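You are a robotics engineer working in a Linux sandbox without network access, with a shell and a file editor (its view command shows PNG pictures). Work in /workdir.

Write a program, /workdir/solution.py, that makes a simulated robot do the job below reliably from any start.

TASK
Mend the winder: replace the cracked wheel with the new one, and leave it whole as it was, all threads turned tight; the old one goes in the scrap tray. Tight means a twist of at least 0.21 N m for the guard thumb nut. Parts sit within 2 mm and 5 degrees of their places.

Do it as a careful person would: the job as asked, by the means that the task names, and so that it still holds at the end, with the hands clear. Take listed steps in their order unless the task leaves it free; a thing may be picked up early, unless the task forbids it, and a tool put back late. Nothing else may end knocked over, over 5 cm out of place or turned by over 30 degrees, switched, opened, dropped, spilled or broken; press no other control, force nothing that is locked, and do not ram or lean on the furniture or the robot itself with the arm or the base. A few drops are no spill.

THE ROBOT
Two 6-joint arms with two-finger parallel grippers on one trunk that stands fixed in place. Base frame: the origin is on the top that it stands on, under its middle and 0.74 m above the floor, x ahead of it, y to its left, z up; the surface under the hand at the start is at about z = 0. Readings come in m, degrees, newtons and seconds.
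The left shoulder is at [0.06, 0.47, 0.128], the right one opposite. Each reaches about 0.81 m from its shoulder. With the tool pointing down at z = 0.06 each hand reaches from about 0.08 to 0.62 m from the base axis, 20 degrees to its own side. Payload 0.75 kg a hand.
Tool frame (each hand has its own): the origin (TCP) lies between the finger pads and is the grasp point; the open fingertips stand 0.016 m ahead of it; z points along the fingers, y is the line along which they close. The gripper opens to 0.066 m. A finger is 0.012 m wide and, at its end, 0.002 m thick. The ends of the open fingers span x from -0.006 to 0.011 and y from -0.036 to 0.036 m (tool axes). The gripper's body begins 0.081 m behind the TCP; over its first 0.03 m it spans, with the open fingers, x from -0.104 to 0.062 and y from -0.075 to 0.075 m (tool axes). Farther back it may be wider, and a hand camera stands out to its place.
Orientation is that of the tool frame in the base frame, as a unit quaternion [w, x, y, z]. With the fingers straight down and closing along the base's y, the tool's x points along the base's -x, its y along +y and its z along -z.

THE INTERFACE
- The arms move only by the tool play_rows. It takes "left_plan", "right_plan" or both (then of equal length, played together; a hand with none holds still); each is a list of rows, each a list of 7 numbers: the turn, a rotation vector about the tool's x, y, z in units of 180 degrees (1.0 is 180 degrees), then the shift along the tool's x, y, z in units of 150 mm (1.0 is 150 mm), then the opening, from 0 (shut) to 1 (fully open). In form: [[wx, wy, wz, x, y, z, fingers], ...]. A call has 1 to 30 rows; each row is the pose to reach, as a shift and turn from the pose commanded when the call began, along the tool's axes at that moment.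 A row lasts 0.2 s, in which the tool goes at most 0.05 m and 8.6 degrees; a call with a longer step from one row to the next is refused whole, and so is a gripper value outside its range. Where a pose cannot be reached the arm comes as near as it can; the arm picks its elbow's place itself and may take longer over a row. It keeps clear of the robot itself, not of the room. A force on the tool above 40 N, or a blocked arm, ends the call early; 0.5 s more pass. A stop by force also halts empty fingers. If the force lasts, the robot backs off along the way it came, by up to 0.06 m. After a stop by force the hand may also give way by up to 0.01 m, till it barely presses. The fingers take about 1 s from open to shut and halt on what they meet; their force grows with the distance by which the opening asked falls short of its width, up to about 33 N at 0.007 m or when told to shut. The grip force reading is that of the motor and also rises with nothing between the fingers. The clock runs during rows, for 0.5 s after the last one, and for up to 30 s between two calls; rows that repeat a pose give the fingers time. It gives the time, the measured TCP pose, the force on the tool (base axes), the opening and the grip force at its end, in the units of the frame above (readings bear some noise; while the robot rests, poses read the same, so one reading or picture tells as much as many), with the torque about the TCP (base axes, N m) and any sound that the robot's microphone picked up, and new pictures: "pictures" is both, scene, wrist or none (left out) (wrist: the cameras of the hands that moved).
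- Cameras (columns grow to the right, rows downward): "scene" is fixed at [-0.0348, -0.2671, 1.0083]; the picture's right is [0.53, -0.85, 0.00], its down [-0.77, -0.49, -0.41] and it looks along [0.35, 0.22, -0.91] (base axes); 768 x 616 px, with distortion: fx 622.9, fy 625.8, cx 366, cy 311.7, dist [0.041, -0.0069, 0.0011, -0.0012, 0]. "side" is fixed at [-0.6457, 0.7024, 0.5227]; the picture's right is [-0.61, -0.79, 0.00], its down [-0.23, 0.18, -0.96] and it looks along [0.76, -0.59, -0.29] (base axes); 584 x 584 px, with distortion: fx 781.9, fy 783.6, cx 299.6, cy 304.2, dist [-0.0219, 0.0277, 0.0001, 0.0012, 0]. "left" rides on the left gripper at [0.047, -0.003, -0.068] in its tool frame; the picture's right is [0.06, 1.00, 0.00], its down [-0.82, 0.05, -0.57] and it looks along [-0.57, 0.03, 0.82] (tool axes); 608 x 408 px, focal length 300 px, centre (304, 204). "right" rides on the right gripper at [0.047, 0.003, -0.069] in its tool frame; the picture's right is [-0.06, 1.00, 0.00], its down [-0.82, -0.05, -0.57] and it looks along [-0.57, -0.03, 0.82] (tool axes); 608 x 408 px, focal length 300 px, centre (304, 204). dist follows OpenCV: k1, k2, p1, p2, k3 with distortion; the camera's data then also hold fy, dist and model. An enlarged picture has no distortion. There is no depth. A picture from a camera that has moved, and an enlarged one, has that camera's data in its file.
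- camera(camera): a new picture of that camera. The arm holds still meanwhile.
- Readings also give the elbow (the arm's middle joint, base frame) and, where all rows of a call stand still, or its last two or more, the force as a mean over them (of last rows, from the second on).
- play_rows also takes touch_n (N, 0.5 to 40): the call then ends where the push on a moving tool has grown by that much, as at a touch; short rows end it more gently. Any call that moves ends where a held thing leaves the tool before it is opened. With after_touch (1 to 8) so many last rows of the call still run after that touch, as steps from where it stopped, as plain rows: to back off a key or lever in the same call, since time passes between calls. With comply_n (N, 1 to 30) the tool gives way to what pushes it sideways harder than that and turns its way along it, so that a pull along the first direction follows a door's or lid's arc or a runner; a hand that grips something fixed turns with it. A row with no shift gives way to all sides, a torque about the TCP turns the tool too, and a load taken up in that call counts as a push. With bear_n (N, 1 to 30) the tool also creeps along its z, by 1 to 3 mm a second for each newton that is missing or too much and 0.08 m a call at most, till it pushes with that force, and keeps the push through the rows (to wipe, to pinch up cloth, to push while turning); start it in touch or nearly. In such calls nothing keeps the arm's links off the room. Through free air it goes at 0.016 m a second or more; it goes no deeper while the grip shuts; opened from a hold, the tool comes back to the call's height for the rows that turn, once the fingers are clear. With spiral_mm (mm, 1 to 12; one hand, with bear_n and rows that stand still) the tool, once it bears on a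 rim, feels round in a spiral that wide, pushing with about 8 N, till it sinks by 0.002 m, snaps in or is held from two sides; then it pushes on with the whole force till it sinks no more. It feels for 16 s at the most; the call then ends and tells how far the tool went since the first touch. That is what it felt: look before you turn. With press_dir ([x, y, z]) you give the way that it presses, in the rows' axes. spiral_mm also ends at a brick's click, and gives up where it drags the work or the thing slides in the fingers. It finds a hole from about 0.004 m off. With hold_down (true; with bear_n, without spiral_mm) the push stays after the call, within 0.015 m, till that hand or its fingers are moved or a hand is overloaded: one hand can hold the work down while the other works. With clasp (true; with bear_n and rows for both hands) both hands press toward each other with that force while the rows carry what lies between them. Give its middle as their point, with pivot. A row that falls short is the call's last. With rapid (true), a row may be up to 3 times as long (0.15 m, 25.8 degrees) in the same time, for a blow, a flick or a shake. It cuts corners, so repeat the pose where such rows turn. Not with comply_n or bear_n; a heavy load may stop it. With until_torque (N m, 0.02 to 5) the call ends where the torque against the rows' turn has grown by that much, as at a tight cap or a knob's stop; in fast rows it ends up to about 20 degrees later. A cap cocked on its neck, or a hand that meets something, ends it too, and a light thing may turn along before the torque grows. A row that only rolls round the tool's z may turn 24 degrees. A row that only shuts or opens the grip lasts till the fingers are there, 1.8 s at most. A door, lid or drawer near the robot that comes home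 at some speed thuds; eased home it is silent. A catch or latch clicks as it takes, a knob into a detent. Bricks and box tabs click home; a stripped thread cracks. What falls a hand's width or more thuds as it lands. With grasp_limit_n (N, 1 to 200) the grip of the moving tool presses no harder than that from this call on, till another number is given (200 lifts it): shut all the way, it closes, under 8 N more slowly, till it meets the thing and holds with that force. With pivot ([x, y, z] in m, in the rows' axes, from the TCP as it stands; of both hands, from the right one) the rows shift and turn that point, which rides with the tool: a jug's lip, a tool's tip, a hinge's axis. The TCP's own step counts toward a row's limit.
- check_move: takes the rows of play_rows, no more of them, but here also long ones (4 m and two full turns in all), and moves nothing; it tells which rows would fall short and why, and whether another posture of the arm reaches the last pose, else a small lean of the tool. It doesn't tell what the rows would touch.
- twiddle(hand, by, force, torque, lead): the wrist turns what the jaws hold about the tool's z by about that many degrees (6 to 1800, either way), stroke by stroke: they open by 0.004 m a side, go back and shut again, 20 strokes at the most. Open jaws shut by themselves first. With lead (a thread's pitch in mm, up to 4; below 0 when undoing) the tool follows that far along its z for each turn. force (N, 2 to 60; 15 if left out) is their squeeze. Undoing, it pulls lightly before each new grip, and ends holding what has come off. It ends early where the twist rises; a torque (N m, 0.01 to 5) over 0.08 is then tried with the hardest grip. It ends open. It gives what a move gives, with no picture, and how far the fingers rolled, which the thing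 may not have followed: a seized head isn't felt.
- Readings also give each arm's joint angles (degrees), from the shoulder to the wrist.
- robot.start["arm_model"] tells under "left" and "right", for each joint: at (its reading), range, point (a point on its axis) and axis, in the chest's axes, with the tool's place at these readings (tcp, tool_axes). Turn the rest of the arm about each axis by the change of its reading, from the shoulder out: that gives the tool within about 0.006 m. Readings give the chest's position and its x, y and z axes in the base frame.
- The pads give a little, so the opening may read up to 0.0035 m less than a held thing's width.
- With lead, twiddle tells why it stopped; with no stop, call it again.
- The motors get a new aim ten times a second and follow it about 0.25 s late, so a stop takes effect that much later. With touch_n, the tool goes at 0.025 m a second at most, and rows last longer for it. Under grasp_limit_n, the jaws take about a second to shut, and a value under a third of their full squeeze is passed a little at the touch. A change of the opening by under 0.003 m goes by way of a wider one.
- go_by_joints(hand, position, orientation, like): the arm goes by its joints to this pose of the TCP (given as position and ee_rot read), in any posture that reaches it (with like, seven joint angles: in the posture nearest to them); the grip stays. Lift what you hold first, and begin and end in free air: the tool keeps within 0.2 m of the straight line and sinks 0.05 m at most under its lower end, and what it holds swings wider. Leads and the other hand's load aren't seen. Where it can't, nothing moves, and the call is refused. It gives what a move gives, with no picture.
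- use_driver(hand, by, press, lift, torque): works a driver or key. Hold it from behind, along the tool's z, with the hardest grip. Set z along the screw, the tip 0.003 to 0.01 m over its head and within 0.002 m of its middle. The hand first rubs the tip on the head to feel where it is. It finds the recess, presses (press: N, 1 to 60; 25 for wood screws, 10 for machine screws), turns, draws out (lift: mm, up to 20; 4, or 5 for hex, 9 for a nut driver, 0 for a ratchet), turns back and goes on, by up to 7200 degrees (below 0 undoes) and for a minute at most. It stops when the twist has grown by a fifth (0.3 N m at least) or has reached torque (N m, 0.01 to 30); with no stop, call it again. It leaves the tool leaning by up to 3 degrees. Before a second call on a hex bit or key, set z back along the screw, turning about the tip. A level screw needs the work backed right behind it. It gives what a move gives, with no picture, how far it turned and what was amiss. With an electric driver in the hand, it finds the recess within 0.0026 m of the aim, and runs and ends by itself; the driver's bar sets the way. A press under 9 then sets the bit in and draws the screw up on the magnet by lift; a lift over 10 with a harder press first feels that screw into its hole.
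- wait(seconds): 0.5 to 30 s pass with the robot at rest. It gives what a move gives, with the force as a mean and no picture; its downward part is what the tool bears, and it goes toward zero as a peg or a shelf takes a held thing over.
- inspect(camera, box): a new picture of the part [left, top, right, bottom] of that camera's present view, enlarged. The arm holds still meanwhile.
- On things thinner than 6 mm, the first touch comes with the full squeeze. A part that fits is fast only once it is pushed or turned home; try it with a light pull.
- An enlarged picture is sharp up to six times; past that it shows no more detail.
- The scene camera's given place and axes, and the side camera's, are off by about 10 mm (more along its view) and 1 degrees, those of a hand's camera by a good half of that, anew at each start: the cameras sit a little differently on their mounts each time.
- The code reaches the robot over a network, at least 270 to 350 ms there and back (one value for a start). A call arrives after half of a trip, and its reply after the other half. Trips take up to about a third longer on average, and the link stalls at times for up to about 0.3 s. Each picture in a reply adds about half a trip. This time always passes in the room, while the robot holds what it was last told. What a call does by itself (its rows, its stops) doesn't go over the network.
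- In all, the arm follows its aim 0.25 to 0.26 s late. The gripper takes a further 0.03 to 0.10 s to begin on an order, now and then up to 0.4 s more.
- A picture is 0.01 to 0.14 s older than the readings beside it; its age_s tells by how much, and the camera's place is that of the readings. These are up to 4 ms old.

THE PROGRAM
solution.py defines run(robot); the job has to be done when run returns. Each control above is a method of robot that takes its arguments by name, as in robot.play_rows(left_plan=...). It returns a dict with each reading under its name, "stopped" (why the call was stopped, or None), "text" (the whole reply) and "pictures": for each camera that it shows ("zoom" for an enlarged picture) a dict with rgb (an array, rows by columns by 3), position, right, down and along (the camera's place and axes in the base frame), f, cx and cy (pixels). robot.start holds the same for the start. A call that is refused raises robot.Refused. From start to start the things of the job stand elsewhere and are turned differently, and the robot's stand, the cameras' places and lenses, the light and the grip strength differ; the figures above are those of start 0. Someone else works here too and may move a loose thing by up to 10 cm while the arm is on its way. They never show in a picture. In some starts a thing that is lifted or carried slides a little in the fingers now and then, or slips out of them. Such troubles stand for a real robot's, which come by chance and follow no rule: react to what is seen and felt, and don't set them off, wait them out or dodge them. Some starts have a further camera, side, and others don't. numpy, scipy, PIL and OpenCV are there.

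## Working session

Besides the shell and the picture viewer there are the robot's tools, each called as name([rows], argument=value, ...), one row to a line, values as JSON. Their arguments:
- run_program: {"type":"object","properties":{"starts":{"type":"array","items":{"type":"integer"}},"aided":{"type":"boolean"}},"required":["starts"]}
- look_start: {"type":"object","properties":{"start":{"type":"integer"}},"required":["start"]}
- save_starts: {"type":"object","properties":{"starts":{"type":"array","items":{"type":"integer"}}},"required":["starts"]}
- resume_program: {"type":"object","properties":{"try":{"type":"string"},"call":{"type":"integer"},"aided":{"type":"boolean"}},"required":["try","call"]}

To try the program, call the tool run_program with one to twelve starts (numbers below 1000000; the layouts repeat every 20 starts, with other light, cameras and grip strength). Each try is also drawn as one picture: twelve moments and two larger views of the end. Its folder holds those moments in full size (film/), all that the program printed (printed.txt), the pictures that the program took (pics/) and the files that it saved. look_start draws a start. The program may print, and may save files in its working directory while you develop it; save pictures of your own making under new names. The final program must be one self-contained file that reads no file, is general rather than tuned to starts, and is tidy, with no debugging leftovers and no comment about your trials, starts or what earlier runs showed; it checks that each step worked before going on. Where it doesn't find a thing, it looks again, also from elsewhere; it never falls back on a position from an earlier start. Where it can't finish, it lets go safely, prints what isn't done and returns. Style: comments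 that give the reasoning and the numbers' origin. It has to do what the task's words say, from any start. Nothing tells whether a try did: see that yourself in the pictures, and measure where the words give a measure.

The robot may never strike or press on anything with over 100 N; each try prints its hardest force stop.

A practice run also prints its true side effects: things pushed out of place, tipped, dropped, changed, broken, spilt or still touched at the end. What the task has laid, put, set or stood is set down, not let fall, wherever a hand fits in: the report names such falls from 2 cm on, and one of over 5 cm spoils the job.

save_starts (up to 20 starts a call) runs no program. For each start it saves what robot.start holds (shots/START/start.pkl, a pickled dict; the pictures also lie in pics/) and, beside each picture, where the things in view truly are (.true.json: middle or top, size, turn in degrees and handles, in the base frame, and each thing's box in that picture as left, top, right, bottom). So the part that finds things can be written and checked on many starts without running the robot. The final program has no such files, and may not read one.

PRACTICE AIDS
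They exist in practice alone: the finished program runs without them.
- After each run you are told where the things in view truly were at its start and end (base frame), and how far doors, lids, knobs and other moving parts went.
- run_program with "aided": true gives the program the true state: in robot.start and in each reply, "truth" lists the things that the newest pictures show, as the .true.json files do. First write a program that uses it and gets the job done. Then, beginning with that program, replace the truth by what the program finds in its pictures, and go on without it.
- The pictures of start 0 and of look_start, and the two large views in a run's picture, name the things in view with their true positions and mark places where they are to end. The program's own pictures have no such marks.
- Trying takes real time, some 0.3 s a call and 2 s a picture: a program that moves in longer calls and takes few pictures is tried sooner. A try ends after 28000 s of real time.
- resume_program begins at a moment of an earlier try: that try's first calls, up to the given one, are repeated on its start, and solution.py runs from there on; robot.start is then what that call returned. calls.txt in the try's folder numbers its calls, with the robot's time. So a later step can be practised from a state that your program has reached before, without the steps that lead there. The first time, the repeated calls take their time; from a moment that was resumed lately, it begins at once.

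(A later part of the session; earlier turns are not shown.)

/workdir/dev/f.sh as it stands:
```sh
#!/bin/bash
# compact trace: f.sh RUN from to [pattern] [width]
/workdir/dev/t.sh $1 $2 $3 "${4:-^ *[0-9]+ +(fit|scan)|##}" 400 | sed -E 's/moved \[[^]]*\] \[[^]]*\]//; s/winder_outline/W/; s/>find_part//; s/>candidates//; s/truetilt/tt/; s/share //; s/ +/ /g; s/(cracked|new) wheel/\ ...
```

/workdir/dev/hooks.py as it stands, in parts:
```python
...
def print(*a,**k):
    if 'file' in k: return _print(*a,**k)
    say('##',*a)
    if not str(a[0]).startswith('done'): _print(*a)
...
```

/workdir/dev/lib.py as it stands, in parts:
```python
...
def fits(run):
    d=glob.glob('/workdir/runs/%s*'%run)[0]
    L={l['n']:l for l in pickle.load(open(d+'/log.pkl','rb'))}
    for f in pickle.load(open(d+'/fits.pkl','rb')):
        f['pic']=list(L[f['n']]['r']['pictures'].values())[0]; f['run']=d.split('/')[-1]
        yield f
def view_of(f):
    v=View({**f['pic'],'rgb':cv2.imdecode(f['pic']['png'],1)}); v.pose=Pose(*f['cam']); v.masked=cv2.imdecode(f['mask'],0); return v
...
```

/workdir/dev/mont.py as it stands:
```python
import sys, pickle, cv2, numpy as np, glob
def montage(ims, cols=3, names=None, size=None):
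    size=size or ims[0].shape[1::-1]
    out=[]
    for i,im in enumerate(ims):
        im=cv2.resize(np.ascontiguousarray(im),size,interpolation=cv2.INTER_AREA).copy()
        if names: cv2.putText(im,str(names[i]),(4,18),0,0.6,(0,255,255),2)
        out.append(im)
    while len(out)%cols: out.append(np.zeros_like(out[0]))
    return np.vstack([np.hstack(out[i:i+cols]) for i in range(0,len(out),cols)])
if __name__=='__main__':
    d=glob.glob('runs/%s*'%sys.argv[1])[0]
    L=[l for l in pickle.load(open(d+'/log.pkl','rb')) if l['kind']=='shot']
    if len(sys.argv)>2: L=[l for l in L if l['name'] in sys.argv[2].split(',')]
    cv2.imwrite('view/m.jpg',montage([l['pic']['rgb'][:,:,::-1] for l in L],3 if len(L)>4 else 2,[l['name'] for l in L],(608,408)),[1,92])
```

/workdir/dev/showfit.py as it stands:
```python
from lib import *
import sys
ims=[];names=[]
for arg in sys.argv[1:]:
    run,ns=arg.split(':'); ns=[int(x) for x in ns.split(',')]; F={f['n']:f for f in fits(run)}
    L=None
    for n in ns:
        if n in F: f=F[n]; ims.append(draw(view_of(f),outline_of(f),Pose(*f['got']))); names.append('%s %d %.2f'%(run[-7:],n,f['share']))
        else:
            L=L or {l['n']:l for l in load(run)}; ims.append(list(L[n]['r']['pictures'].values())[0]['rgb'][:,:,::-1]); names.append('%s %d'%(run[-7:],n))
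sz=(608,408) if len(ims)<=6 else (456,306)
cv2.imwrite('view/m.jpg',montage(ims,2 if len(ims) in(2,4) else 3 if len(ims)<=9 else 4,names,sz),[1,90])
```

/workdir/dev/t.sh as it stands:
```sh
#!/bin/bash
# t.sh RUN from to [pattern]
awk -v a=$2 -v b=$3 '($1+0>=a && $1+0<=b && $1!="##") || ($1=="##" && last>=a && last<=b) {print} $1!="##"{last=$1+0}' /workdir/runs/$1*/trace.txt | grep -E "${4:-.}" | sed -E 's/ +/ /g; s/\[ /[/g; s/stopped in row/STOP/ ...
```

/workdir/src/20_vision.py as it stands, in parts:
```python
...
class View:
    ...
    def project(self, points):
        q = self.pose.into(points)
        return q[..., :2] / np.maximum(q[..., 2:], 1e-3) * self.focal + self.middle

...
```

run_program(starts=[120,121,122,123,124,125,126,127,128,129,130,131], aided=true)

```text
start 120: the program ran to its end; ended at 717 s after 504 calls; force stops 1, the hardest at 43 N; side effects: bw nut is still touched; picture: runs/025_start120/film.png
truly, at the start (base frame, m): new wheel middle [0.298, 0.292, 0.007], turned 17.0 degrees; wheel guard middle [0.295, 0.08, 0.059], turned -90.0 degrees; guard thumb nut middle [0.295, 0.08, 0.079], turned -90.0 degrees; scrap tray top [0.275, -0.16, 0.004], turned -90.0 degrees; flask cup middle [0.615, -0.46, 0.232], turned -90.0 degrees; leaflet middle [0.547, 0.097, 0.133], turned -87.0 degrees; vacuum flask middle [0.615, -0.46, 0.127], turned -90.0 degrees; scrap tray middle [0.275, -0.16, 0.013], turned -90.0 degrees
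truly, at the end (base frame, m): new wheel middle [0.298, 0.292, 0.007], turned 17.0 degrees; wheel guard middle [0.295, 0.081, 0.059], turned -90.0 degrees; guard thumb nut middle [0.129, 0.079, 0.05], turned -98.0 degrees; scrap tray top [0.275, -0.16, 0.004], turned -90.0 degrees; scrap tray middle [0.275, -0.16, 0.013], turned -90.0 degrees; flask cup middle [0.615, -0.46, 0.232], turned -90.0 degrees; leaflet middle [0.547, 0.097, 0.133], turned -87.0 degrees; vacuum flask middle [0.615, -0.46, 0.127], turned -90.0 degrees
fell [  91 -115    8] t180 ok t178 91 87 calls 
308 left hand out of reach, approached as far as the arm can: row 1 (row 1: the arm would meet the robot's body; short by 0.
309 left hand out of reach, approached as far as the arm can: row 1 (row 1: the arm would meet the robot's body; short by 0.
311 left hand out of reach, approached as far as the arm can: row 1 (row 1: the arm would meet the robot's body; short by 0.
314 left hand out of reach, approached as far as the arm can: row 1 (row 1: the arm would meet the robot's body; short by 0.
fell [24 47 54] t0 FAILED the thumb nut can't be set down 178
stopped, as the thumb nut can't be set down. Not done: drops
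the hand can't withdraw, as the thumb nut can't be set down
real s 521

start 121: the program ran to its end; ended at 1037 s after 664 calls; force stops 3, the hardest at 45 N; side effects: none; picture: runs/025_start121/film.png
truly, at the start (base frame, m): new wheel middle [0.414, 0.244, 0.007], turned 178.0 degrees; wheel guard middle [0.295, -0.02, 0.059], turned -90.0 degrees; guard thumb nut middle [0.295, -0.02, 0.079], turned -90.0 degrees; scrap tray top [0.275, -0.26, 0.004], turned -90.0 degrees; leaflet middle [0.473, -0.075, 0.133], turned -84.0 degrees; scrap tray middle [0.275, -0.26, 0.013], turned -90.0 degrees
truly, at the end (base frame, m): new wheel middle [0.414, 0.244, 0.007], turned 178.0 degrees; wheel guard middle [0.295, -0.019, 0.059], turned -9.0 degrees; guard thumb nut middle [0.295, -0.02, 0.08], turned 152.0 degrees; scrap tray top [0.275, -0.26, 0.004], turned -90.0 degrees; scrap tray middle [0.275, -0.26, 0.013], turned -90.0 degrees; flask cup middle [0.615, -0.56, 0.232], turned -90.0 degrees; vacuum flask middle [0.615, -0.56, 0.127], turned -90.0 degrees
fell [19 63 54] t180 ok t178 100 46 calls 
fell [ 31 -67  54] t0 ok t2 146 37 calls 
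fell [-60  25  15] t90 ok t1 183 159 calls LAID
fell [-41  18  54] t0 ok t2 342 40 calls 
fell [-28  55  54] t180 ok t179 382 37 calls 
stopped, as the nut doesn't get tight. Not done: drops
real s 689

start 122: the program ran to its end; ended at 277 s after 168 calls; force stops 0; side effects: none; picture: runs/025_start122/film.png
truly, at the start (base frame, m): new wheel middle [0.213, 0.273, 0.007], turned 100.0 degrees; wheel guard middle [0.195, 0.08, 0.059], turned -90.0 degrees; guard thumb nut middle [0.195, 0.08, 0.079], turned -90.0 degrees; scrap tray top [0.175, -0.16, 0.004], turned -90.0 degrees; flask cup middle [0.515, -0.46, 0.232], turned -90.0 degrees; vacuum flask middle [0.515, -0.46, 0.127], turned -90.0 degrees; leaflet middle [0.463, 0.128, 0.133], turned -86.0 degrees; calculator middle [0.465, 0.62, 0.01], turned -100.0 degrees
truly, at the end (base frame, m): new wheel middle [0.213, 0.273, 0.007], turned 100.0 degrees; wheel guard middle [0.195, 0.08, 0.059], turned -89.0 degrees; guard thumb nut middle [0.204, 0.121, 0.061], turned -17.0 degrees; scrap tray top [0.175, -0.16, 0.004], turned -90.0 degrees; flask cup middle [0.515, -0.46, 0.232], turned -90.0 degrees; vacuum flask middle [0.515, -0.46, 0.127], turned -90.0 degrees; calculator middle [0.465, 0.62, 0.01], turned -100.0 degrees; leaflet middle [0.463, 0.128, 0.133], turned -86.0 degrees; scrap tray middle [0.175, -0.16, 0.013], turned -90.0 degrees
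fell [91 99  8] t180 ok t179 84 38 calls 
fell [ 9 21 80] t180 ok t90 122 39 calls 
stopped, as the thumb nut slipped out of the fingers. Not done: drops
real s 217

start 123: the program ran to its end; ended at 828 s after 592 calls; force stops 0; side effects: none; picture: runs/025_start123/film.png
truly, at the start (base frame, m): new wheel middle [0.318, 0.226, 0.007], turned 122.0 degrees; wheel guard middle [0.245, 0.08, 0.059], turned -90.0 degrees; guard thumb nut middle [0.245, 0.08, 0.079], turned -90.0 degrees; scrap tray top [0.225, -0.16, 0.004], turned -90.0 degrees; leaflet middle [0.499, 0.126, 0.133], turned -81.0 degrees; scrap tray middle [0.225, -0.16, 0.013], turned -90.0 degrees
truly, at the end (base frame, m): new wheel middle [0.318, 0.226, 0.007], turned 122.0 degrees; wheel guard middle [0.245, 0.08, 0.059], turned -103.0 degrees; guard thumb nut middle [0.132, 0.033, 0.008], turned -155.0 degrees; cracked wheel middle [0.245, 0.08, 0.058], turned -90.0 degrees; scrap tray top [0.225, -0.16, 0.004], turned -90.0 degrees; flask cup middle [0.565, -0.46, 0.232], turned -90.0 degrees; vacuum flask middle [0.565, -0.46, 0.127], turned -90.0 degrees; scrap tray middle [0.225, -0.16, 0.013], turned -90.0 degrees; leaflet middle [0.504, 0.129, 0.133], turned -80.0 degrees
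fell [153 -72   8] t0 ok t1 90 36 calls 
fell [ 68 -36   8] t0 ok t2 126 37 calls 
fell [158 -17  15] t38 ok t2 163 108 calls LAID
fell [ 10 -17  80] t0 ok t2 271 40 calls 
fell [ -6 -40  61] t90 FAILED the thumb nut can't be set down 311
stopped, as the thumb nut can't be set down. Not done: drops
real s 632

start 124: the program ran to its end; ended at 417 s after 298 calls; force stops 0; side effects: none; picture: runs/025_start124/film.png
truly, at the start (base frame, m): new wheel middle [0.169, 0.259, 0.007], turned -157.0 degrees; wheel guard middle [0.145, -0.02, 0.059], turned -90.0 degrees; guard thumb nut middle [0.145, -0.02, 0.079], turned -90.0 degrees; scrap tray top [0.125, -0.26, 0.004], turned -90.0 degrees; leaflet middle [0.369, 0.083, 0.133], turned -78.0 degrees; scrap tray middle [0.125, -0.26, 0.013], turned -90.0 degrees; flask cup middle [0.465, -0.56, 0.232], turned -90.0 degrees
truly, at the end (base frame, m): new wheel middle [0.169, 0.259, 0.007], turned -157.0 degrees; wheel guard middle [0.145, -0.02, 0.059], turned -87.0 degrees; guard thumb nut middle [0.36, -0.308, 0.015], turned 106.0 degrees; scrap tray top [0.125, -0.26, 0.004], turned -90.0 degrees; flask cup middle [0.465, -0.56, 0.232], turned -90.0 degrees; vacuum flask middle [0.465, -0.56, 0.127], turned -90.0 degrees; calculator middle [0.415, 0.52, 0.01], turned -100.0 degrees; scrap tray middle [0.125, -0.26, 0.013], turned -90.0 degrees; leaflet middle [0.369, 0.083, 0.133], turned -78.0 degrees
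fell [ 215 -288   15] t90 FAILED the thumb nut can't be grasped 104
stopped, as the thumb nut can't be grasped. Not done: drops
real s 358

start 125: the program ran to its end; ended at 769 s after 530 calls; force stops 0; side effects: none; picture: runs/025_start125/film.png
truly, at the start (base frame, m): new wheel middle [0.158, 0.1, 0.007], turned 173.0 degrees; wheel guard middle [0.295, 0.03, 0.059], turned -90.0 degrees; guard thumb nut middle [0.295, 0.03, 0.079], turned -90.0 degrees; scrap tray top [0.275, -0.21, 0.004], turned -90.0 degrees; scrap tray middle [0.275, -0.21, 0.013], turned -90.0 degrees; leaflet middle [0.513, -0.011, 0.133], turned -76.0 degrees
truly, at the end (base frame, m): new wheel middle [0.158, 0.1, 0.007], turned 173.0 degrees; wheel guard middle [0.294, 0.03, 0.059], turned -89.0 degrees; guard thumb nut middle [0.294, 0.07, 0.061], turned -161.0 degrees; scrap tray top [0.275, -0.21, 0.004], turned -90.0 degrees; flask cup middle [0.615, -0.51, 0.232], turned -90.0 degrees; scrap tray middle [0.275, -0.21, 0.013], turned -90.0 degrees; vacuum flask middle [0.615, -0.51, 0.127], turned -90.0 degrees; calculator middle [0.565, 0.57, 0.01], turned -100.0 degrees
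fell [-37  29  54] t0 ok t1 91 38 calls 
fell [66 88  8] t180 ok t178 129 43 calls 
fell [90 -9  8] t0 ok t3 172 38 calls 
there is no room for the left hand; trying again
fell [ 6 41 61] t90 FAILED the thumb nut can't be grasped 210
stopped, as the thumb nut can't be grasped. Not done: drops
real s 630

start 126: the program ran to its end; ended at 678 s after 498 calls; force stops 11, the hardest at 47 N; side effects: none; picture: runs/025_start126/film.png
truly, at the start (base frame, m): new wheel middle [0.317, -0.029, 0.007], turned -109.0 degrees; wheel guard middle [0.195, 0.03, 0.059], turned -90.0 degrees; guard thumb nut middle [0.195, 0.03, 0.079], turned -90.0 degrees; scrap tray top [0.175, -0.21, 0.004], turned -90.0 degrees; leaflet middle [0.475, 0.009, 0.133], turned -89.0 degrees; scrap tray middle [0.175, -0.21, 0.013], turned -90.0 degrees; flask cup middle [0.515, -0.51, 0.232], turned -90.0 degrees; vacuum flask middle [0.515, -0.51, 0.127], turned -90.0 degrees
truly, at the end (base frame, m): new wheel middle [0.317, -0.029, 0.007], turned -109.0 degrees; wheel guard middle [0.196, 0.03, 0.059], turned -90.0 degrees; guard thumb nut middle [0.044, 0.019, 0.008], turned 28.0 degrees; scrap tray top [0.175, -0.21, 0.004], turned -90.0 degrees; flask cup middle [0.515, -0.51, 0.232], turned -90.0 degrees; vacuum flask middle [0.515, -0.51, 0.127], turned -90.0 degrees; calculator middle [0.456, 0.607, 0.01], turned -99.0 degrees; scrap tray middle [0.175, -0.21, 0.013], turned -90.0 degrees
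fell [16 13 80] t0 ok t1 98 40 calls 
there is no room for the left hand; trying again
there is no room for the left hand; trying again
fell [-151  -11    8] t180 FAILED the thumb nut can't be grasped 138
stopped, as the thumb nut can't be grasped. Not done: drops
real s 574

start 127: the program ran to its end; ended at 856 s after 577 calls; force stops 9, the hardest at 42 N; side effects: none; picture: runs/025_start127/film.png
truly, at the start (base frame, m): new wheel middle [0.226, 0.306, 0.007], turned -112.0 degrees; wheel guard middle [0.145, 0.08, 0.059], turned -90.0 degrees; guard thumb nut middle [0.145, 0.08, 0.079], turned -90.0 degrees; scrap tray top [0.125, -0.16, 0.004], turned -90.0 degrees; flask cup middle [0.465, -0.46, 0.232], turned -90.0 degrees; vacuum flask middle [0.465, -0.46, 0.127], turned -90.0 degrees; leaflet middle [0.372, 0.101, 0.133], turned -90.0 degrees; calculator middle [0.415, 0.62, 0.01], turned -100.0 degrees
truly, at the end (base frame, m): new wheel middle [0.226, 0.306, 0.007], turned -112.0 degrees; wheel guard middle [0.145, 0.08, 0.059], turned -90.0 degrees; guard thumb nut middle [0.008, 0.058, 0.008], turned 155.0 degrees; scrap tray top [0.125, -0.16, 0.004], turned -90.0 degrees; flask cup middle [0.465, -0.46, 0.232], turned -90.0 degrees; vacuum flask middle [0.465, -0.46, 0.127], turned -90.0 degrees; calculator middle [0.426, 0.619, 0.01], turned -98.0 degrees; leaflet middle [0.376, 0.075, 0.133], turned -91.0 degrees
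fell [ 123 -181   15] t90 ok t176 95 98 calls LAID
fell [62 22 15] t90 ok t179 193 132 calls LAID
there is no room for the left hand; trying again
fell [-137  -22    8] t0 FAILED the thumb nut can't be grasped 325
stopped, as the thumb nut can't be grasped. Not done: drops
real s 745

start 128: the program ran to its end; ended at 500 s after 305 calls; force stops 0; side effects: none; picture: runs/025_start128/film.png
truly, at the start (base frame, m): new wheel middle [0.171, 0.244, 0.007], turned 51.0 degrees; wheel guard middle [0.145, 0.03, 0.059], turned -90.0 degrees; guard thumb nut middle [0.145, 0.03, 0.079], turned -90.0 degrees; scrap tray top [0.125, -0.21, 0.004], turned -90.0 degrees; leaflet middle [0.374, -0.009, 0.133], turned -83.0 degrees; scrap tray middle [0.125, -0.21, 0.013], turned -90.0 degrees
truly, at the end (base frame, m): new wheel middle [0.171, 0.244, 0.007], turned 51.0 degrees; wheel guard middle [0.145, 0.03, 0.059], turned -90.0 degrees; guard thumb nut middle [0.335, 0.668, 0.015], turned -118.0 degrees; scrap tray top [0.125, -0.21, 0.004], turned -90.0 degrees; flask cup middle [0.465, -0.51, 0.232], turned -90.0 degrees; vacuum flask middle [0.465, -0.51, 0.127], turned -90.0 degrees; calculator middle [0.415, 0.57, 0.01], turned -100.0 degrees; scrap tray middle [0.125, -0.21, 0.013], turned -90.0 degrees
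fell [-34  73  54] t180 ok t178 91 36 calls 
fell [ -7 -21  80] t180 ok t178 127 39 calls 
fell [190 638  15] t90 FAILED the thumb nut can't be grasped 166
stopped, as the thumb nut can't be grasped. Not done: drops
real s 476

start 129: the program ran to its end; ended at 296 s after 192 calls; force stops 0; side effects: none; picture: runs/025_start129/film.png
truly, at the start (base frame, m): new wheel middle [0.32, 0.324, 0.007], turned -133.0 degrees; wheel guard middle [0.245, 0.08, 0.059], turned -90.0 degrees; guard thumb nut middle [0.245, 0.08, 0.079], turned -90.0 degrees; scrap tray top [0.225, -0.16, 0.004], turned -90.0 degrees; flask cup middle [0.565, -0.46, 0.232], turned -90.0 degrees; vacuum flask middle [0.565, -0.46, 0.127], turned -90.0 degrees; leaflet middle [0.473, 0.049, 0.133], turned -101.0 degrees
truly, at the end (base frame, m): new wheel middle [0.32, 0.324, 0.007], turned -133.0 degrees; wheel guard middle [0.246, 0.08, 0.059], turned -90.0 degrees; guard thumb nut middle [0.13, 0.09, 0.008], turned -29.0 degrees; scrap tray top [0.225, -0.16, 0.004], turned -90.0 degrees; flask cup middle [0.565, -0.46, 0.232], turned -90.0 degrees; vacuum flask middle [0.565, -0.46, 0.127], turned -90.0 degrees; scrap tray middle [0.225, -0.16, 0.013], turned -90.0 degrees; calculator middle [0.515, 0.62, 0.01], turned -100.0 degrees
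fell [-38   2  61] t90 ok t0 92 93 calls LAID
stopped, as the thumb nut slipped out of the fingers. Not done: drops
real s 237

start 130: the program ran to its end; ended at 903 s after 605 calls; force stops 6, the hardest at 60 N; side effects: bw nut on the floor; picture: runs/025_start130/film.png
truly, at the start (base frame, m): new wheel middle [0.151, -0.029, 0.007], turned 154.0 degrees; wheel guard middle [0.245, 0.03, 0.059], turned -90.0 degrees; guard thumb nut middle [0.245, 0.03, 0.079], turned -90.0 degrees; scrap tray top [0.225, -0.21, 0.004], turned -90.0 degrees; leaflet middle [0.504, -0.057, 0.133], turned -91.0 degrees; scrap tray middle [0.225, -0.21, 0.013], turned -90.0 degrees; flask cup middle [0.565, -0.51, 0.232], turned -90.0 degrees
truly, at the end (base frame, m): new wheel middle [0.151, -0.029, 0.007], turned 154.0 degrees; wheel guard middle [0.246, 0.03, 0.059], turned -90.0 degrees; guard thumb nut middle [0.055, 1.781, -0.725], turned 98.0 degrees; scrap tray top [0.219, -0.225, 0.004], turned -92.0 degrees; flask cup middle [0.565, -0.51, 0.232], turned -90.0 degrees; vacuum flask middle [0.565, -0.51, 0.127], turned -90.0 degrees; scrap tray middle [0.219, -0.225, 0.013], turned -92.0 degrees
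fell [-41  37  54] t0 ok t2 95 38 calls 
fell [   5 -159   15] t90 ok t179 133 129 calls LAID
fell [-84  47   8] t180 ok t178 262 35 calls 
the thumb nut slipped out of the fingers; trying again
fell [18  0 87] t90 FAILED the thumb nut can't be grasped 297
stopped, as the thumb nut can't be grasped. Not done: drops
real s 675

start 131: the program ran to its end; ended at 951 s after 682 calls; force stops 4, the hardest at 42 N; side effects: none; picture: runs/025_start131/film.png
truly, at the start (base frame, m): new wheel middle [0.234, 0.3, 0.007], turned -132.0 degrees; wheel guard middle [0.245, -0.02, 0.059], turned -90.0 degrees; guard thumb nut middle [0.245, -0.02, 0.079], turned -90.0 degrees; scrap tray top [0.225, -0.26, 0.004], turned -90.0 degrees; leaflet middle [0.512, 0.096, 0.133], turned -95.0 degrees; scrap tray middle [0.225, -0.26, 0.013], turned -90.0 degrees
truly, at the end (base frame, m): new wheel middle [0.234, 0.3, 0.007], turned -132.0 degrees; wheel guard middle [0.245, -0.02, 0.059], turned -90.0 degrees; guard thumb nut middle [0.309, 0.032, 0.015], turned -18.0 degrees; scrap tray top [0.225, -0.26, 0.004], turned -90.0 degrees; flask cup middle [0.565, -0.56, 0.232], turned -90.0 degrees; scrap tray middle [0.225, -0.26, 0.013], turned -90.0 degrees; vacuum flask middle [0.565, -0.56, 0.127], turned -90.0 degrees; calculator middle [0.541, 0.544, 0.01], turned -100.0 degrees
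fell [  21 -140    8] t180 ok t179 93 37 calls 
221 left hand out of reach, approached as far as the arm can: row 1 (row 1: the arm can't take that pose from this posture; 
the left arm fell short; trying again
there is no room for the left hand; trying again
fell [64 52 15] t90 FAILED the thumb nut can't be grasped 130
stopped, as the thumb nut can't be grasped. Not done: drops
real s 933
```

```bash
cd /workdir && dev/f.sh 025_start121 420 670 "turn_nut|tighten|sink|wiggle|confirm|make_out|##" 150 | sed -E 's/tilt.*ERR/ERR/; s/STOP.*/STOP/' | head -64
```

```text
 442 r 630 slip_on>sink>shift 8 p 1.4 -0.0 111.7 lag 0 -1 -1 F -0.4 -0.9 -0.6 M 0.01 o 28.0 STOP
 443 r 633 slip_on>sink>shift 7 p 1.1 -0.2 93.2 lag 0 -2 0 F -0.5 -0.5 2.4 M 0.0 o 28.0 STOP
 449 fit grip_nut>confirm>make_out nut 0.93 at [0.9 -0.5 87.6] ERR [0.9 -1.5 0.1] tt 180
 453 r 646 screw_on>turn_nut>twist 14 p -0.1 -0.2 89.0 lag -2 -1 5 F 3.4 7.6 0.4 M 0.0 o 28.3 stops so far: 7, the hardest at 45 N
 456 fit grip_nut>confirm>make_out nut 0.95 at [-0.6 -1. 87.3] ERR [-0.6 -1. -0.2] tt 180
 460 r 659 screw_on>turn_nut>twist 14 p 1.0 -2.0 96.2 lag 0 2 9 F 0.3 -1.0 -1.3 M 0.02 o 28.6 stops so far: 7, the hardest at 45 N
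 463 fit grip_nut>confirm>make_out nut 0.94 at [0.9 -1.3 87.2] ERR [0.9 -1.3 -0.3] tt 180
 467 r 672 screw_on>turn_nut>twist 14 p 0.6 -1.4 92.9 lag 1 -1 3 F 0.0 0.9 0.1 M -0.03 o 28.7 stops so far: 7, the hardest at 45 N
 470 fit grip_nut>confirm>make_out nut 0.96 at [-0. -1.5 87.5] ERR [-0. -0.5 0. ] tt 180
 475 r 686 screw_on>turn_nut>twist 14 p 0.9 -1.3 95.6 lag -1 2 1 F -1.2 -3.5 0.5 M 0.02 o 28.5 stops so far: 7, the hardest at 45 N
 478 fit grip_nut>confirm>make_out nut 0.92 at [0.7 -0.9 87.3] ERR [0.7 -0.9 -0.2] tt 180
 483 r 700 screw_on>turn_nut>twist 14 p 0.9 -2.1 91.8 lag 1 -2 -5 F -1.9 -3.8 1.1 M 0.03 o 28.3 stops so far: 7, the hardest at 45 N
 486 fit grip_nut>confirm>make_out nut 0.95 at [0.6 -1.4 87.4] ERR [0.6 -1.4 -0.1] tt 180
 492 r 715 screw_on>turn_nut>twist 14 p 0.3 -1.3 93.5 lag -2 0 8 F 2.2 5.3 -0.2 M 0.0 o 29.1 stops so far: 7, the hardest at 45 N
 495 fit grip_nut>confirm>make_out nut 0.95 at [-0.7 -2. 87.5] ERR [-0.7 -2. -0. ] tt 180
 503 r 732 screw_on>turn_nut>twist 14 p 0.4 -1.8 93.0 lag 0 -2 -5 F -0.5 -2.0 1.9 M 0.01 o 28.7 stops so far: 7, the hardest at 45 N
 506 fit grip_nut>confirm>make_out nut 0.91 at [0.2 -0.6 87.5] ERR [0.2 -0.6 0. ] tt 180
 510 r 745 screw_on>turn_nut>twist 14 p 0.7 0.4 92.7 lag -1 0 -4 F -2.6 -6.6 0.1 M 0.01 o 28.1 stops so far: 7, the hardest at 45 N
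 513 fit grip_nut>confirm>make_out nut 0.93 at [0.9 -0.8 87.4] ERR [0.9 -0.8 -0.1] tt 180
 517 r 758 screw_on>turn_nut>twist 14 p 0.3 -0.8 88.1 lag -1 -2 0 F 2.1 6.0 1.6 M 0.0 o 28.9 stops so far: 7, the hardest at 45 N
 520 fit grip_nut>confirm>make_out nut 0.94 at [0.1 -1.8 87.4] ERR [1.1 -1.8 -0.1] tt 180
 526 r 773 screw_on>turn_nut>twist 14 p 0.7 -0.6 94.5 lag 0 0 12 F 4.7 5.9 -2.1 M -0.01 o 28.0 stops so far: 7, the hardest at 45 N
 529 fit grip_nut>confirm>make_out nut 0.92 at [0.4 -0.5 87.3] ERR [0.4 -0.5 -0.2] tt 180
 535 r 788 screw_on>turn_nut>twist 14 p 0.9 -1.5 93.4 lag -1 2 -4 F -2.1 -3.5 2.9 M 0.02 o 28.8 stops so far: 7, the hardest at 45 N
 538 fit grip_nut>confirm>make_out nut 0.91 at [0.4 -0.6 87.4] ERR [0.4 -0.6 -0.1] tt 180
 542 r 801 screw_on>turn_nut>twist 14 p 0.7 -2.6 87.9 lag 0 -2 1 F -1.7 -0.8 0.4 M 0.01 o 28.7 stops so far: 7, the hardest at 45 N
 545 fit grip_nut>confirm>make_out nut 0.91 at [0.1 -1.8 87.4] ERR [0.1 -0.8 -0.1] tt 180
 552 r 817 screw_on>turn_nut>twist 14 p 0.4 -0.7 100.6 lag 0 0 6 F -0.9 0.1 0.2 M 0.01 o 29.0 stops so far: 7, the hardest at 45 N
 555 fit grip_nut>confirm>make_out nut 0.92 at [0.2 -0.6 87.2] ERR [0.2 -0.6 -0.3] tt 180
 560 r 831 screw_on>turn_nut>twist 14 p 1.1 -1.1 92.6 lag 0 0 -5 F -0.9 -1.7 7.2 M 0.1 o 28.6 stops so far: 7, the hardest at 45 N
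 563 fit grip_nut>confirm>make_out nut 0.89 at [0.7 -0.7 87.6] ERR [0.7 -0.7 0.1] tt 180
 565 r 842 screw_on>turn_nut>twist 14 p 0.8 0.2 90.9 lag -1 0 -3 F -0.9 -0.8 0.6 M 0.03 o 28.4 stops so far: 7, the hardest at 45 N
 568 fit grip_nut>confirm>make_out nut 0.91 at [0.3 -1.1 87.4] ERR [0.3 -1.1 -0.1] tt 180
 574 r 857 screw_on>turn_nut>twist 14 p -0.1 -1.4 93.4 lag -2 0 8 F 1.7 4.5 -0.2 M 0.01 o 28.6 stops so far: 7, the hardest at 45 N
 577 fit grip_nut>confirm>make_out nut 0.95 at [-0.6 -1.1 87.1] ERR [0.4 -1.1 -0.4] tt 180
 590 r 880 screw_on>turn_nut>twist 14 p 1.1 -1.6 91.9 lag 0 -2 2 F 0.2 3.3 0.3 M 0.01 o 28.5 stops so far: 7, the hardest at 45 N
 593 fit grip_nut>confirm>make_out nut 0.90 at [0.7 -1.2 87.3] ERR [-0.3 -1.2 -0.2] tt 180
 597 r 892 screw_on>turn_nut>twist 14 p 0.9 -1.2 92.7 lag 0 1 2 F -3.0 -5.8 -0.1 M -0.01 o 28.5 stops so far: 7, the hardest at 45 N
 600 fit grip_nut>confirm>make_out nut 0.92 at [0.5 -1. 87.5] ERR [0.5 -1. -0. ] tt 180
 603 r 904 screw_on>turn_nut>twist 14 p 0.0 -1.0 93.6 lag -1 0 0 F 0.1 0.8 -0.3 M -0.01 o 28.8 stops so far: 7, the hardest at 45 N
 606 fit grip_nut>confirm>make_out nut 0.95 at [-0.4 -1.4 87.2] ERR [-0.4 -1.4 -0.3] tt 180
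 608 r 915 screw_on>turn_nut>twist 14 p -0.2 -0.6 93.6 lag -1 0 0 F 0.6 1.4 0.0 M 0.03 o 28.3 stops so far: 7, the hardest at 45 N
 611 fit grip_nut>confirm>make_out nut 0.94 at [-0.2 -1.6 87.2] ERR [-0.2 -1.6 -0.3] tt 180
 613 r 926 screw_on>turn_nut>twist 14 p -0.1 -0.3 93.9 lag -1 0 -1 F 0.2 -0.8 -0.6 M -0.04 o 28.3 stops so far: 7, the hardest at 45 N
 616 fit grip_nut>confirm>make_out nut 0.96 at [-0.3 -1.1 87.5] ERR [0.7 -1.1 -0. ] tt 180
 618 r 937 screw_on>turn_nut>twist 14 p 0.7 -0.3 94.2 lag -1 0 -1 F 3.9 4.6 6.5 M 0.06 o 29.0 stops so far: 7, the hardest at 45 N
 621 fit grip_nut>confirm>make_out nut 0.93 at [0.6 -0.4 87.3] ERR [0.6 -1.4 -0.2] tt 180
 623 r 948 screw_on>turn_nut>twist 14 p 0.7 -0.4 93.9 lag -1 -1 -2 F 1.7 2.5 4.8 M -0.02 o 28.3 stops so far: 7, the hardest at 45 N
 626 fit grip_nut>confirm>make_out nut 0.93 at [0.7 -0.7 87.7] ERR [0.7 -0.7 0.2] tt 180
 628 r 959 screw_on>turn_nut>twist 14 p 1.0 -0.4 93.7 lag -1 -1 -1 F 1.7 2.4 2.3 M 0.0 o 28.3 stops so far: 7, the hardest at 45 N
 631 fit grip_nut>confirm>make_out nut 0.91 at [0.9 -1. 87.2] ERR [0.9 -1. -0.3] tt 180
 633 r 969 screw_on>turn_nut>twist 14 p -0.2 -0.3 92.5 lag -2 -1 -1 F -0.4 -1.9 0.8 M 0.01 o 29.0 stops so far: 7, the hardest at 45 N
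 636 fit grip_nut>confirm>make_out nut 0.97 at [-0.1 -0.7 87.4] ERR [0.9 -0.7 -0.1] tt 180
 638 r 980 screw_on>turn_nut>twist 14 p 0.8 -0.6 92.7 lag 0 0 -2 F 0.7 1.5 0.7 M 0.01 o 28.8 stops so far: 7, the hardest at 45 N
 641 fit grip_nut>confirm>make_out nut 0.93 at [0.7 -0.8 87.2] ERR [0.7 -0.8 -0.3] tt 180
 643 r 991 screw_on>turn_nut>twist 14 p 0.1 -0.4 92.7 lag -1 -1 -2 F 3.4 4.6 4.1 M 0.03 o 28.2 stops so far: 7, the hardest at 45 N
 646 fit grip_nut>confirm>make_out nut 0.93 at [-0.2 -1.3 87.2] ERR [-0.2 -1.3 -0.3] tt 180
 648 r 1002 screw_on>turn_nut>twist 14 p 0.8 0.1 91.9 lag -1 0 -1 F 3.2 4.5 0.8 M -0.01 o 28.9 stops so far: 7, the hardest at 45 N
 651 fit grip_nut>confirm>make_out nut 0.93 at [0.5 -0.9 87.4] ERR [0.5 -0.9 -0.1] tt 180
 654 r 1014 screw_on>turn_nut>twist 14 p 0.9 -1.3 94.5 lag -1 1 1 F -0.7 -1.6 1.3 M -0.02 o 28.8 stops so far: 7, the hardest at 45 N
 657 fit grip_nut>confirm>make_out nut 0.92 at [0.9 -0.6 87.3] ERR [-0.1 -0.6 -0.2] tt 180
 659 r 1024 screw_on>turn_nut>twist 14 p 0.8 -0.1 93.8 lag -2 0 -2 F 1.9 3.1 5.2 M 0.07 o 28.2 stops so far: 7, the hardest at 45 N
## stopped, as the nut doesn't get tight. Not done: drops
```

```bash
cd /workdir && python3 - <<'E'
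import sys; sys.path.insert(0,'dev')
from lib import *
ims=[];names=[]
for run in ('025_start121','025_start128','025_start125'):
    seen={0:0,180:0}
    for f in fits(run):
        if f['kind']=='thumb nut' and f['share']>0.8 and f['truth'] and f['truth'][1] in (0,180) and f['n']>95 and f['pic']['f']<1500 and np.linalg.norm(f['cam'][0]-f['got'][0])<0.095:
            t=f['truth'][1]
            if seen[t]<2:
                seen[t]+=1; v=view_of(f); u=v.project(f['got'][0]).astype(int); im=v.rgb[max(u[1]-110,0):u[1]+130,max(u[0]-130,0):u[0]+130,::-1].astype(np.uint8); ims.append(im); names.append('%s %d t%d'%(run[-3:],f['n'],t))
cv2.imwrite('view/m.jpg',montage(ims,5,names,(325,300)),[1,90]); print(names)
E
```

```text
['121 143 t180', '121 175 t0', '121 180 t0', '121 416 t180', '125 126 t0', '125 163 t180', '125 206 t0']
```

View /workdir/view/m.jpg

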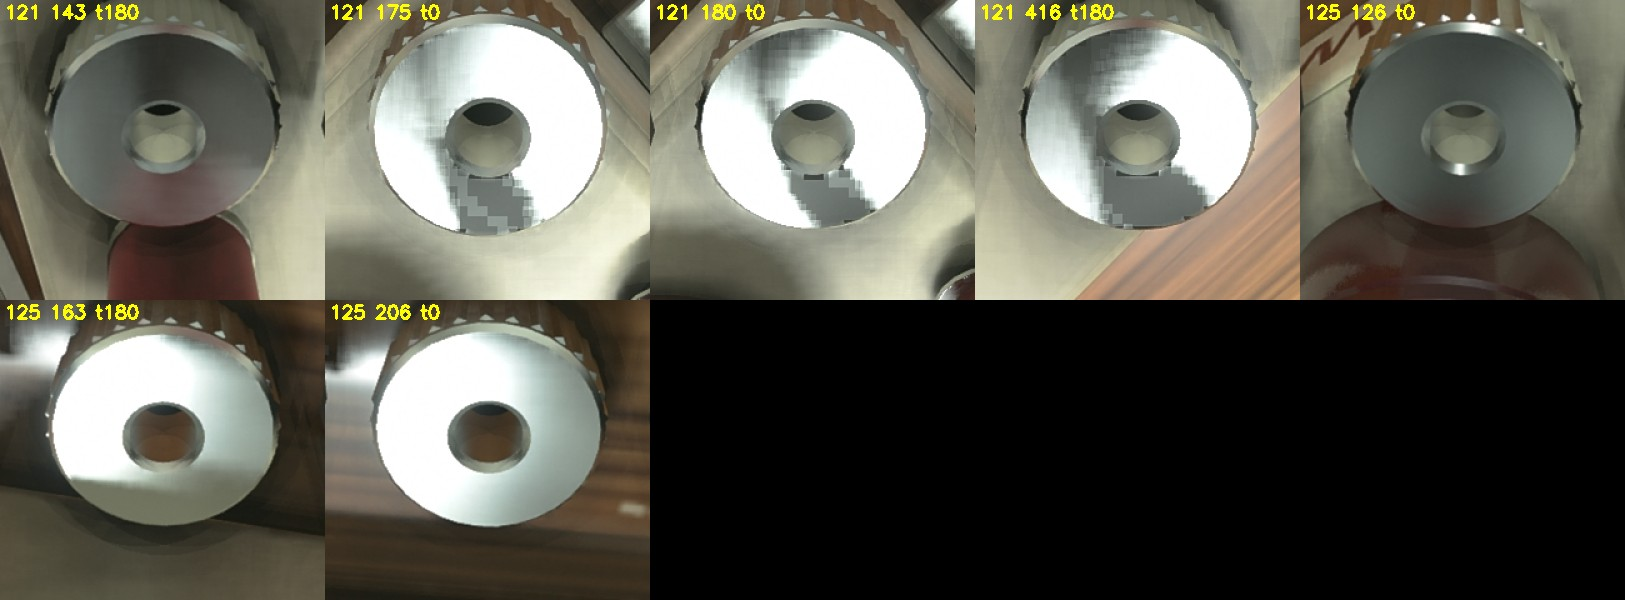

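```bash
cd /workdir && cat > dev/g.sh <<'E'
#!/bin/bash
# g.sh RUN from to : very compact trace (good fits, tumbled fits, stops, notes)
/workdir/dev/t.sh $1 $2 $3 . 400 | awk '/^##/ || /STOP|out of reach|shut_on/ || (/ fit / && /tumbled/ && !/ none /) || (/ fit / && /share 0\.[6-9]|share 0.5[5-9]|share 1/ && !/measure_load/) || (ALL && / fit /)' ALL=$4 | sed -E 's/moved \[[^]]*\] \[[^]]*\]//; s/winder_outline/W/; s/(find_part|see|[a-z_]*)>confirm>make_out/\1/; s/truetilt/tt/; s/share //; s/ +/ /g; s/(cracked|new) wheel/\1/; s/thumb nut/nut/; s/the commanded pose.*//; s/\.[0-9]( |\])/\1/g; s/stops so far.*//; s/the force on the tool //; s/\(the readings.*//; s/changed by as much.*/touch/; s/left hand out of reach.*can: //; s/tilt [0-9]+ //' | cut -c1-${5:-150}
E
chmod +x dev/g.sh; dev/g.sh 025_start124 104 298 | head -30; echo; dev/g.sh 025_start128 166 305 | head -24
```

```text
## fell [215 -288 15] 90
 125 fit find_part tumbled nut 0.49 at [214. -286. 15.] t90 y18 ERR [-1. 2. 0.] true 90 16.0
 130 fit see tumbled nut 0.48 at [213. -281. 15.] t90 y18 ERR [-2. 7. 0.] true 90 16.0
 151 fit see tumbled nut 0.46 at [213. -281. 15.] t90 y18 ERR [-2. 7. 0.] true 90 16.0
 170 fit see tumbled nut 0.43 at [217. -279. 15.] t70 y18 ERR [2. 9. 0.] true 90 16.0
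 191 fit see tumbled nut 0.51 at [217. -279. 15.] t70 y18 ERR [2. 9. 0.] true 90 16.0
 211 fit see tumbled nut 0.47 at [217. -279. 15.] t70 y18 ERR [2. 9. 0.] true 90 16.0
 230 fit see tumbled nut 0.47 at [217. -279. 15.] t70 y18 ERR [2. 9. 0.] true 90 16.0
 241 fit see tumbled nut 0.40 at [221. -279. 15.] t60 y18 ERR [6. 9. 0.] true 90 16.0
 247 fit see tumbled nut 0.13 at [217. -273. 15.] t150 y9 ERR [2. 15. 0.] true 90 16.0
 254 fit see tumbled nut 0.54 at [217. -280. 15.] t70 y18 ERR [2. 8. 0.] true 90 16.0
 266 fit see tumbled nut 0.39 at [221. -279. 15.] t60 y18 ERR [6. 9. 0.] true 90 16.0
 272 fit see tumbled nut 0.04 at [211. -282. 15.] t140 y18 ERR [-4. 6. 0.] true 90 16.0
 279 fit see tumbled nut 0.44 at [218. -279. 15.] t70 y18 ERR [3. 9. 0.] true 90 16.0
## stopped, as the nut can't be grasped. Not done: drops

## fell [190 638 15] 90
 183 fit find_part tumbled nut 0.48 at [-20. 122. 62.] t80 y90 ERR [-210. -516. 47.] true 90 152.0
 188 fit pick>see>sight W 0.88 
 192 fit find_part tumbled nut 0.16 at [-15. -32. 62.] t60 y90 ERR [-205. -670. 47.] true 90 152.0
 197 fit pick>see>sight W 0.93 
 201 fit find_part tumbled nut 0.59 at [-20. -89. 15.] t40 y72 ERR [-210. -727. 0.] true 90 152.0
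 221 fit find_part tumbled nut 0.48 at [-20. 122. 62.] t80 y90 ERR [-210. -516. 47.] true 90 152.0
 226 fit pick>see>sight W 0.86 
 241 fit find_part tumbled nut 0.49 at [-337. 107. 15.] t80 y90 ERR [-527. -531. 0.] true 90 152.0
 274 fit find_part tumbled nut 0.52 at [-27. -104. 15.] t30 y72 ERR [-217. -742. 0.] true 90 152.0
 283 fit find_part tumbled nut 0.58 at [58. 159. 15.] t90 y162 ERR [-132. -479. 0.] true 90 152.0
 291 fit find_part tumbled nut 0.51 at [-1. 136. 15.] t100 y90 ERR [-191. -502. 0.] true 90 152.0
## stopped, as the nut can't be grasped. Not done: drops
```

```bash
cd /workdir && python3 dev/showfit.py 025_start124:125,130,170,241,247,266 025_start128:183,201,241,274,283,291; dev/t.sh 025_start124 130 150 . 170 | sed -E 's/find_part>confirm>make_out//; s/moved.*//' | head -24
```

```text
 130 fit see>confirm>make_out tumbled thumb nut 0.48 at [213. -281. 15.] t90 y18 ERR [-2. 7. 0.] true 90 16.0
 131 r 207 pick>grasp>open 1 p 213.0 -285.5 76.0 lag 2 2 -3 F 0.4 0.0 0.7 M 0.06 o 45.9 
 133 r 208 grasp>centre>nudge 1 p 211.5 -282.3 76.1 lag 1 0 -3 F -4.2 -1.9 -0.4 M -0.04 o 45.9 
 134 r 209 grasp>centre>nudge 1 p 212.7 -280.7 75.5 lag 2 2 -3 F -4.4 -2.2 -1.1 M -0.03 o 45.9 
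 135 r 210 grasp>lower>nudge 2 p 215.4 -278.4 71.6 lag 2 2 -2 F -0.7 -1.1 1.1 M -0.04 o 45.9 
 136 r 212 grasp>lower>nudge 2 p 214.6 -278.1 66.5 lag 0 -1 -5 F 0.8 0.2 2.5 M 0.05 o 45.9 
 137 r 213 grasp>lower>nudge 2 p 211.0 -280.6 61.1 lag -2 -3 -6 F 0.2 0.4 2.4 M -0.02 o 45.9 
 138 r 214 grasp>lower>nudge 2 p 213.5 -281.3 54.3 lag 0 -3 -6 F 0.4 1.0 2.3 M 0.01 o 45.9 
 139 r 216 grasp>lower>nudge 2 p 213.3 -281.4 49.1 lag -1 -2 -5 F 0.2 0.5 2.3 M 0.04 o 45.9 
 140 r 217 grasp>lower>nudge 2 p 212.7 -280.7 42.4 lag -2 -2 -6 F 0.2 0.3 3.0 M 0.05 o 45.9 
 141 r 218 grasp>lower>nudge 1 p 212.8 -280.4 40.3 lag -1 -2 -5 F 2.0 0.9 2.4 M 0.02 o 45.9 
 142 fit see>confirm>make_out tumbled thumb nut none at [213. -281. 15.] t90 y18 ERR [-2. 7. 0.] true 90 16.0
 143 scan see>find_part>candidates []
 143 scan see>find_part>candidates []
 143 scan see>find_part>candidates [1.0]
 144 fit  tumbled thumb nut none at [214. -284. 15.] t0 y0 ERR [-1. 4. 0.] true 90 16.0
 145 r 224 bring>pick>open 1 p 211.9 -280.4 39.3 lag -1 -2 -5 F -0.2 0.2 1.9 M 0.01 o 65.9 
 146 r 226 pick>rise>go 4 p 209.5 -280.9 70.9 lag 0 -2 -4 F 0.1 -1.0 -3.9 M -0.02 o 65.9 
 147 r 227 bring>pick>open 1 p 209.7 -280.8 71.2 lag 2 0 4 F -0.1 -0.5 -4.3 M -0.02 o 65.9 
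 150 r 229 pick>travel>go 3 p 210.6 -279.9 71.6 lag 2 0 4 F 1.3 1.3 -2.0 M 0.01 o 65.9 
```

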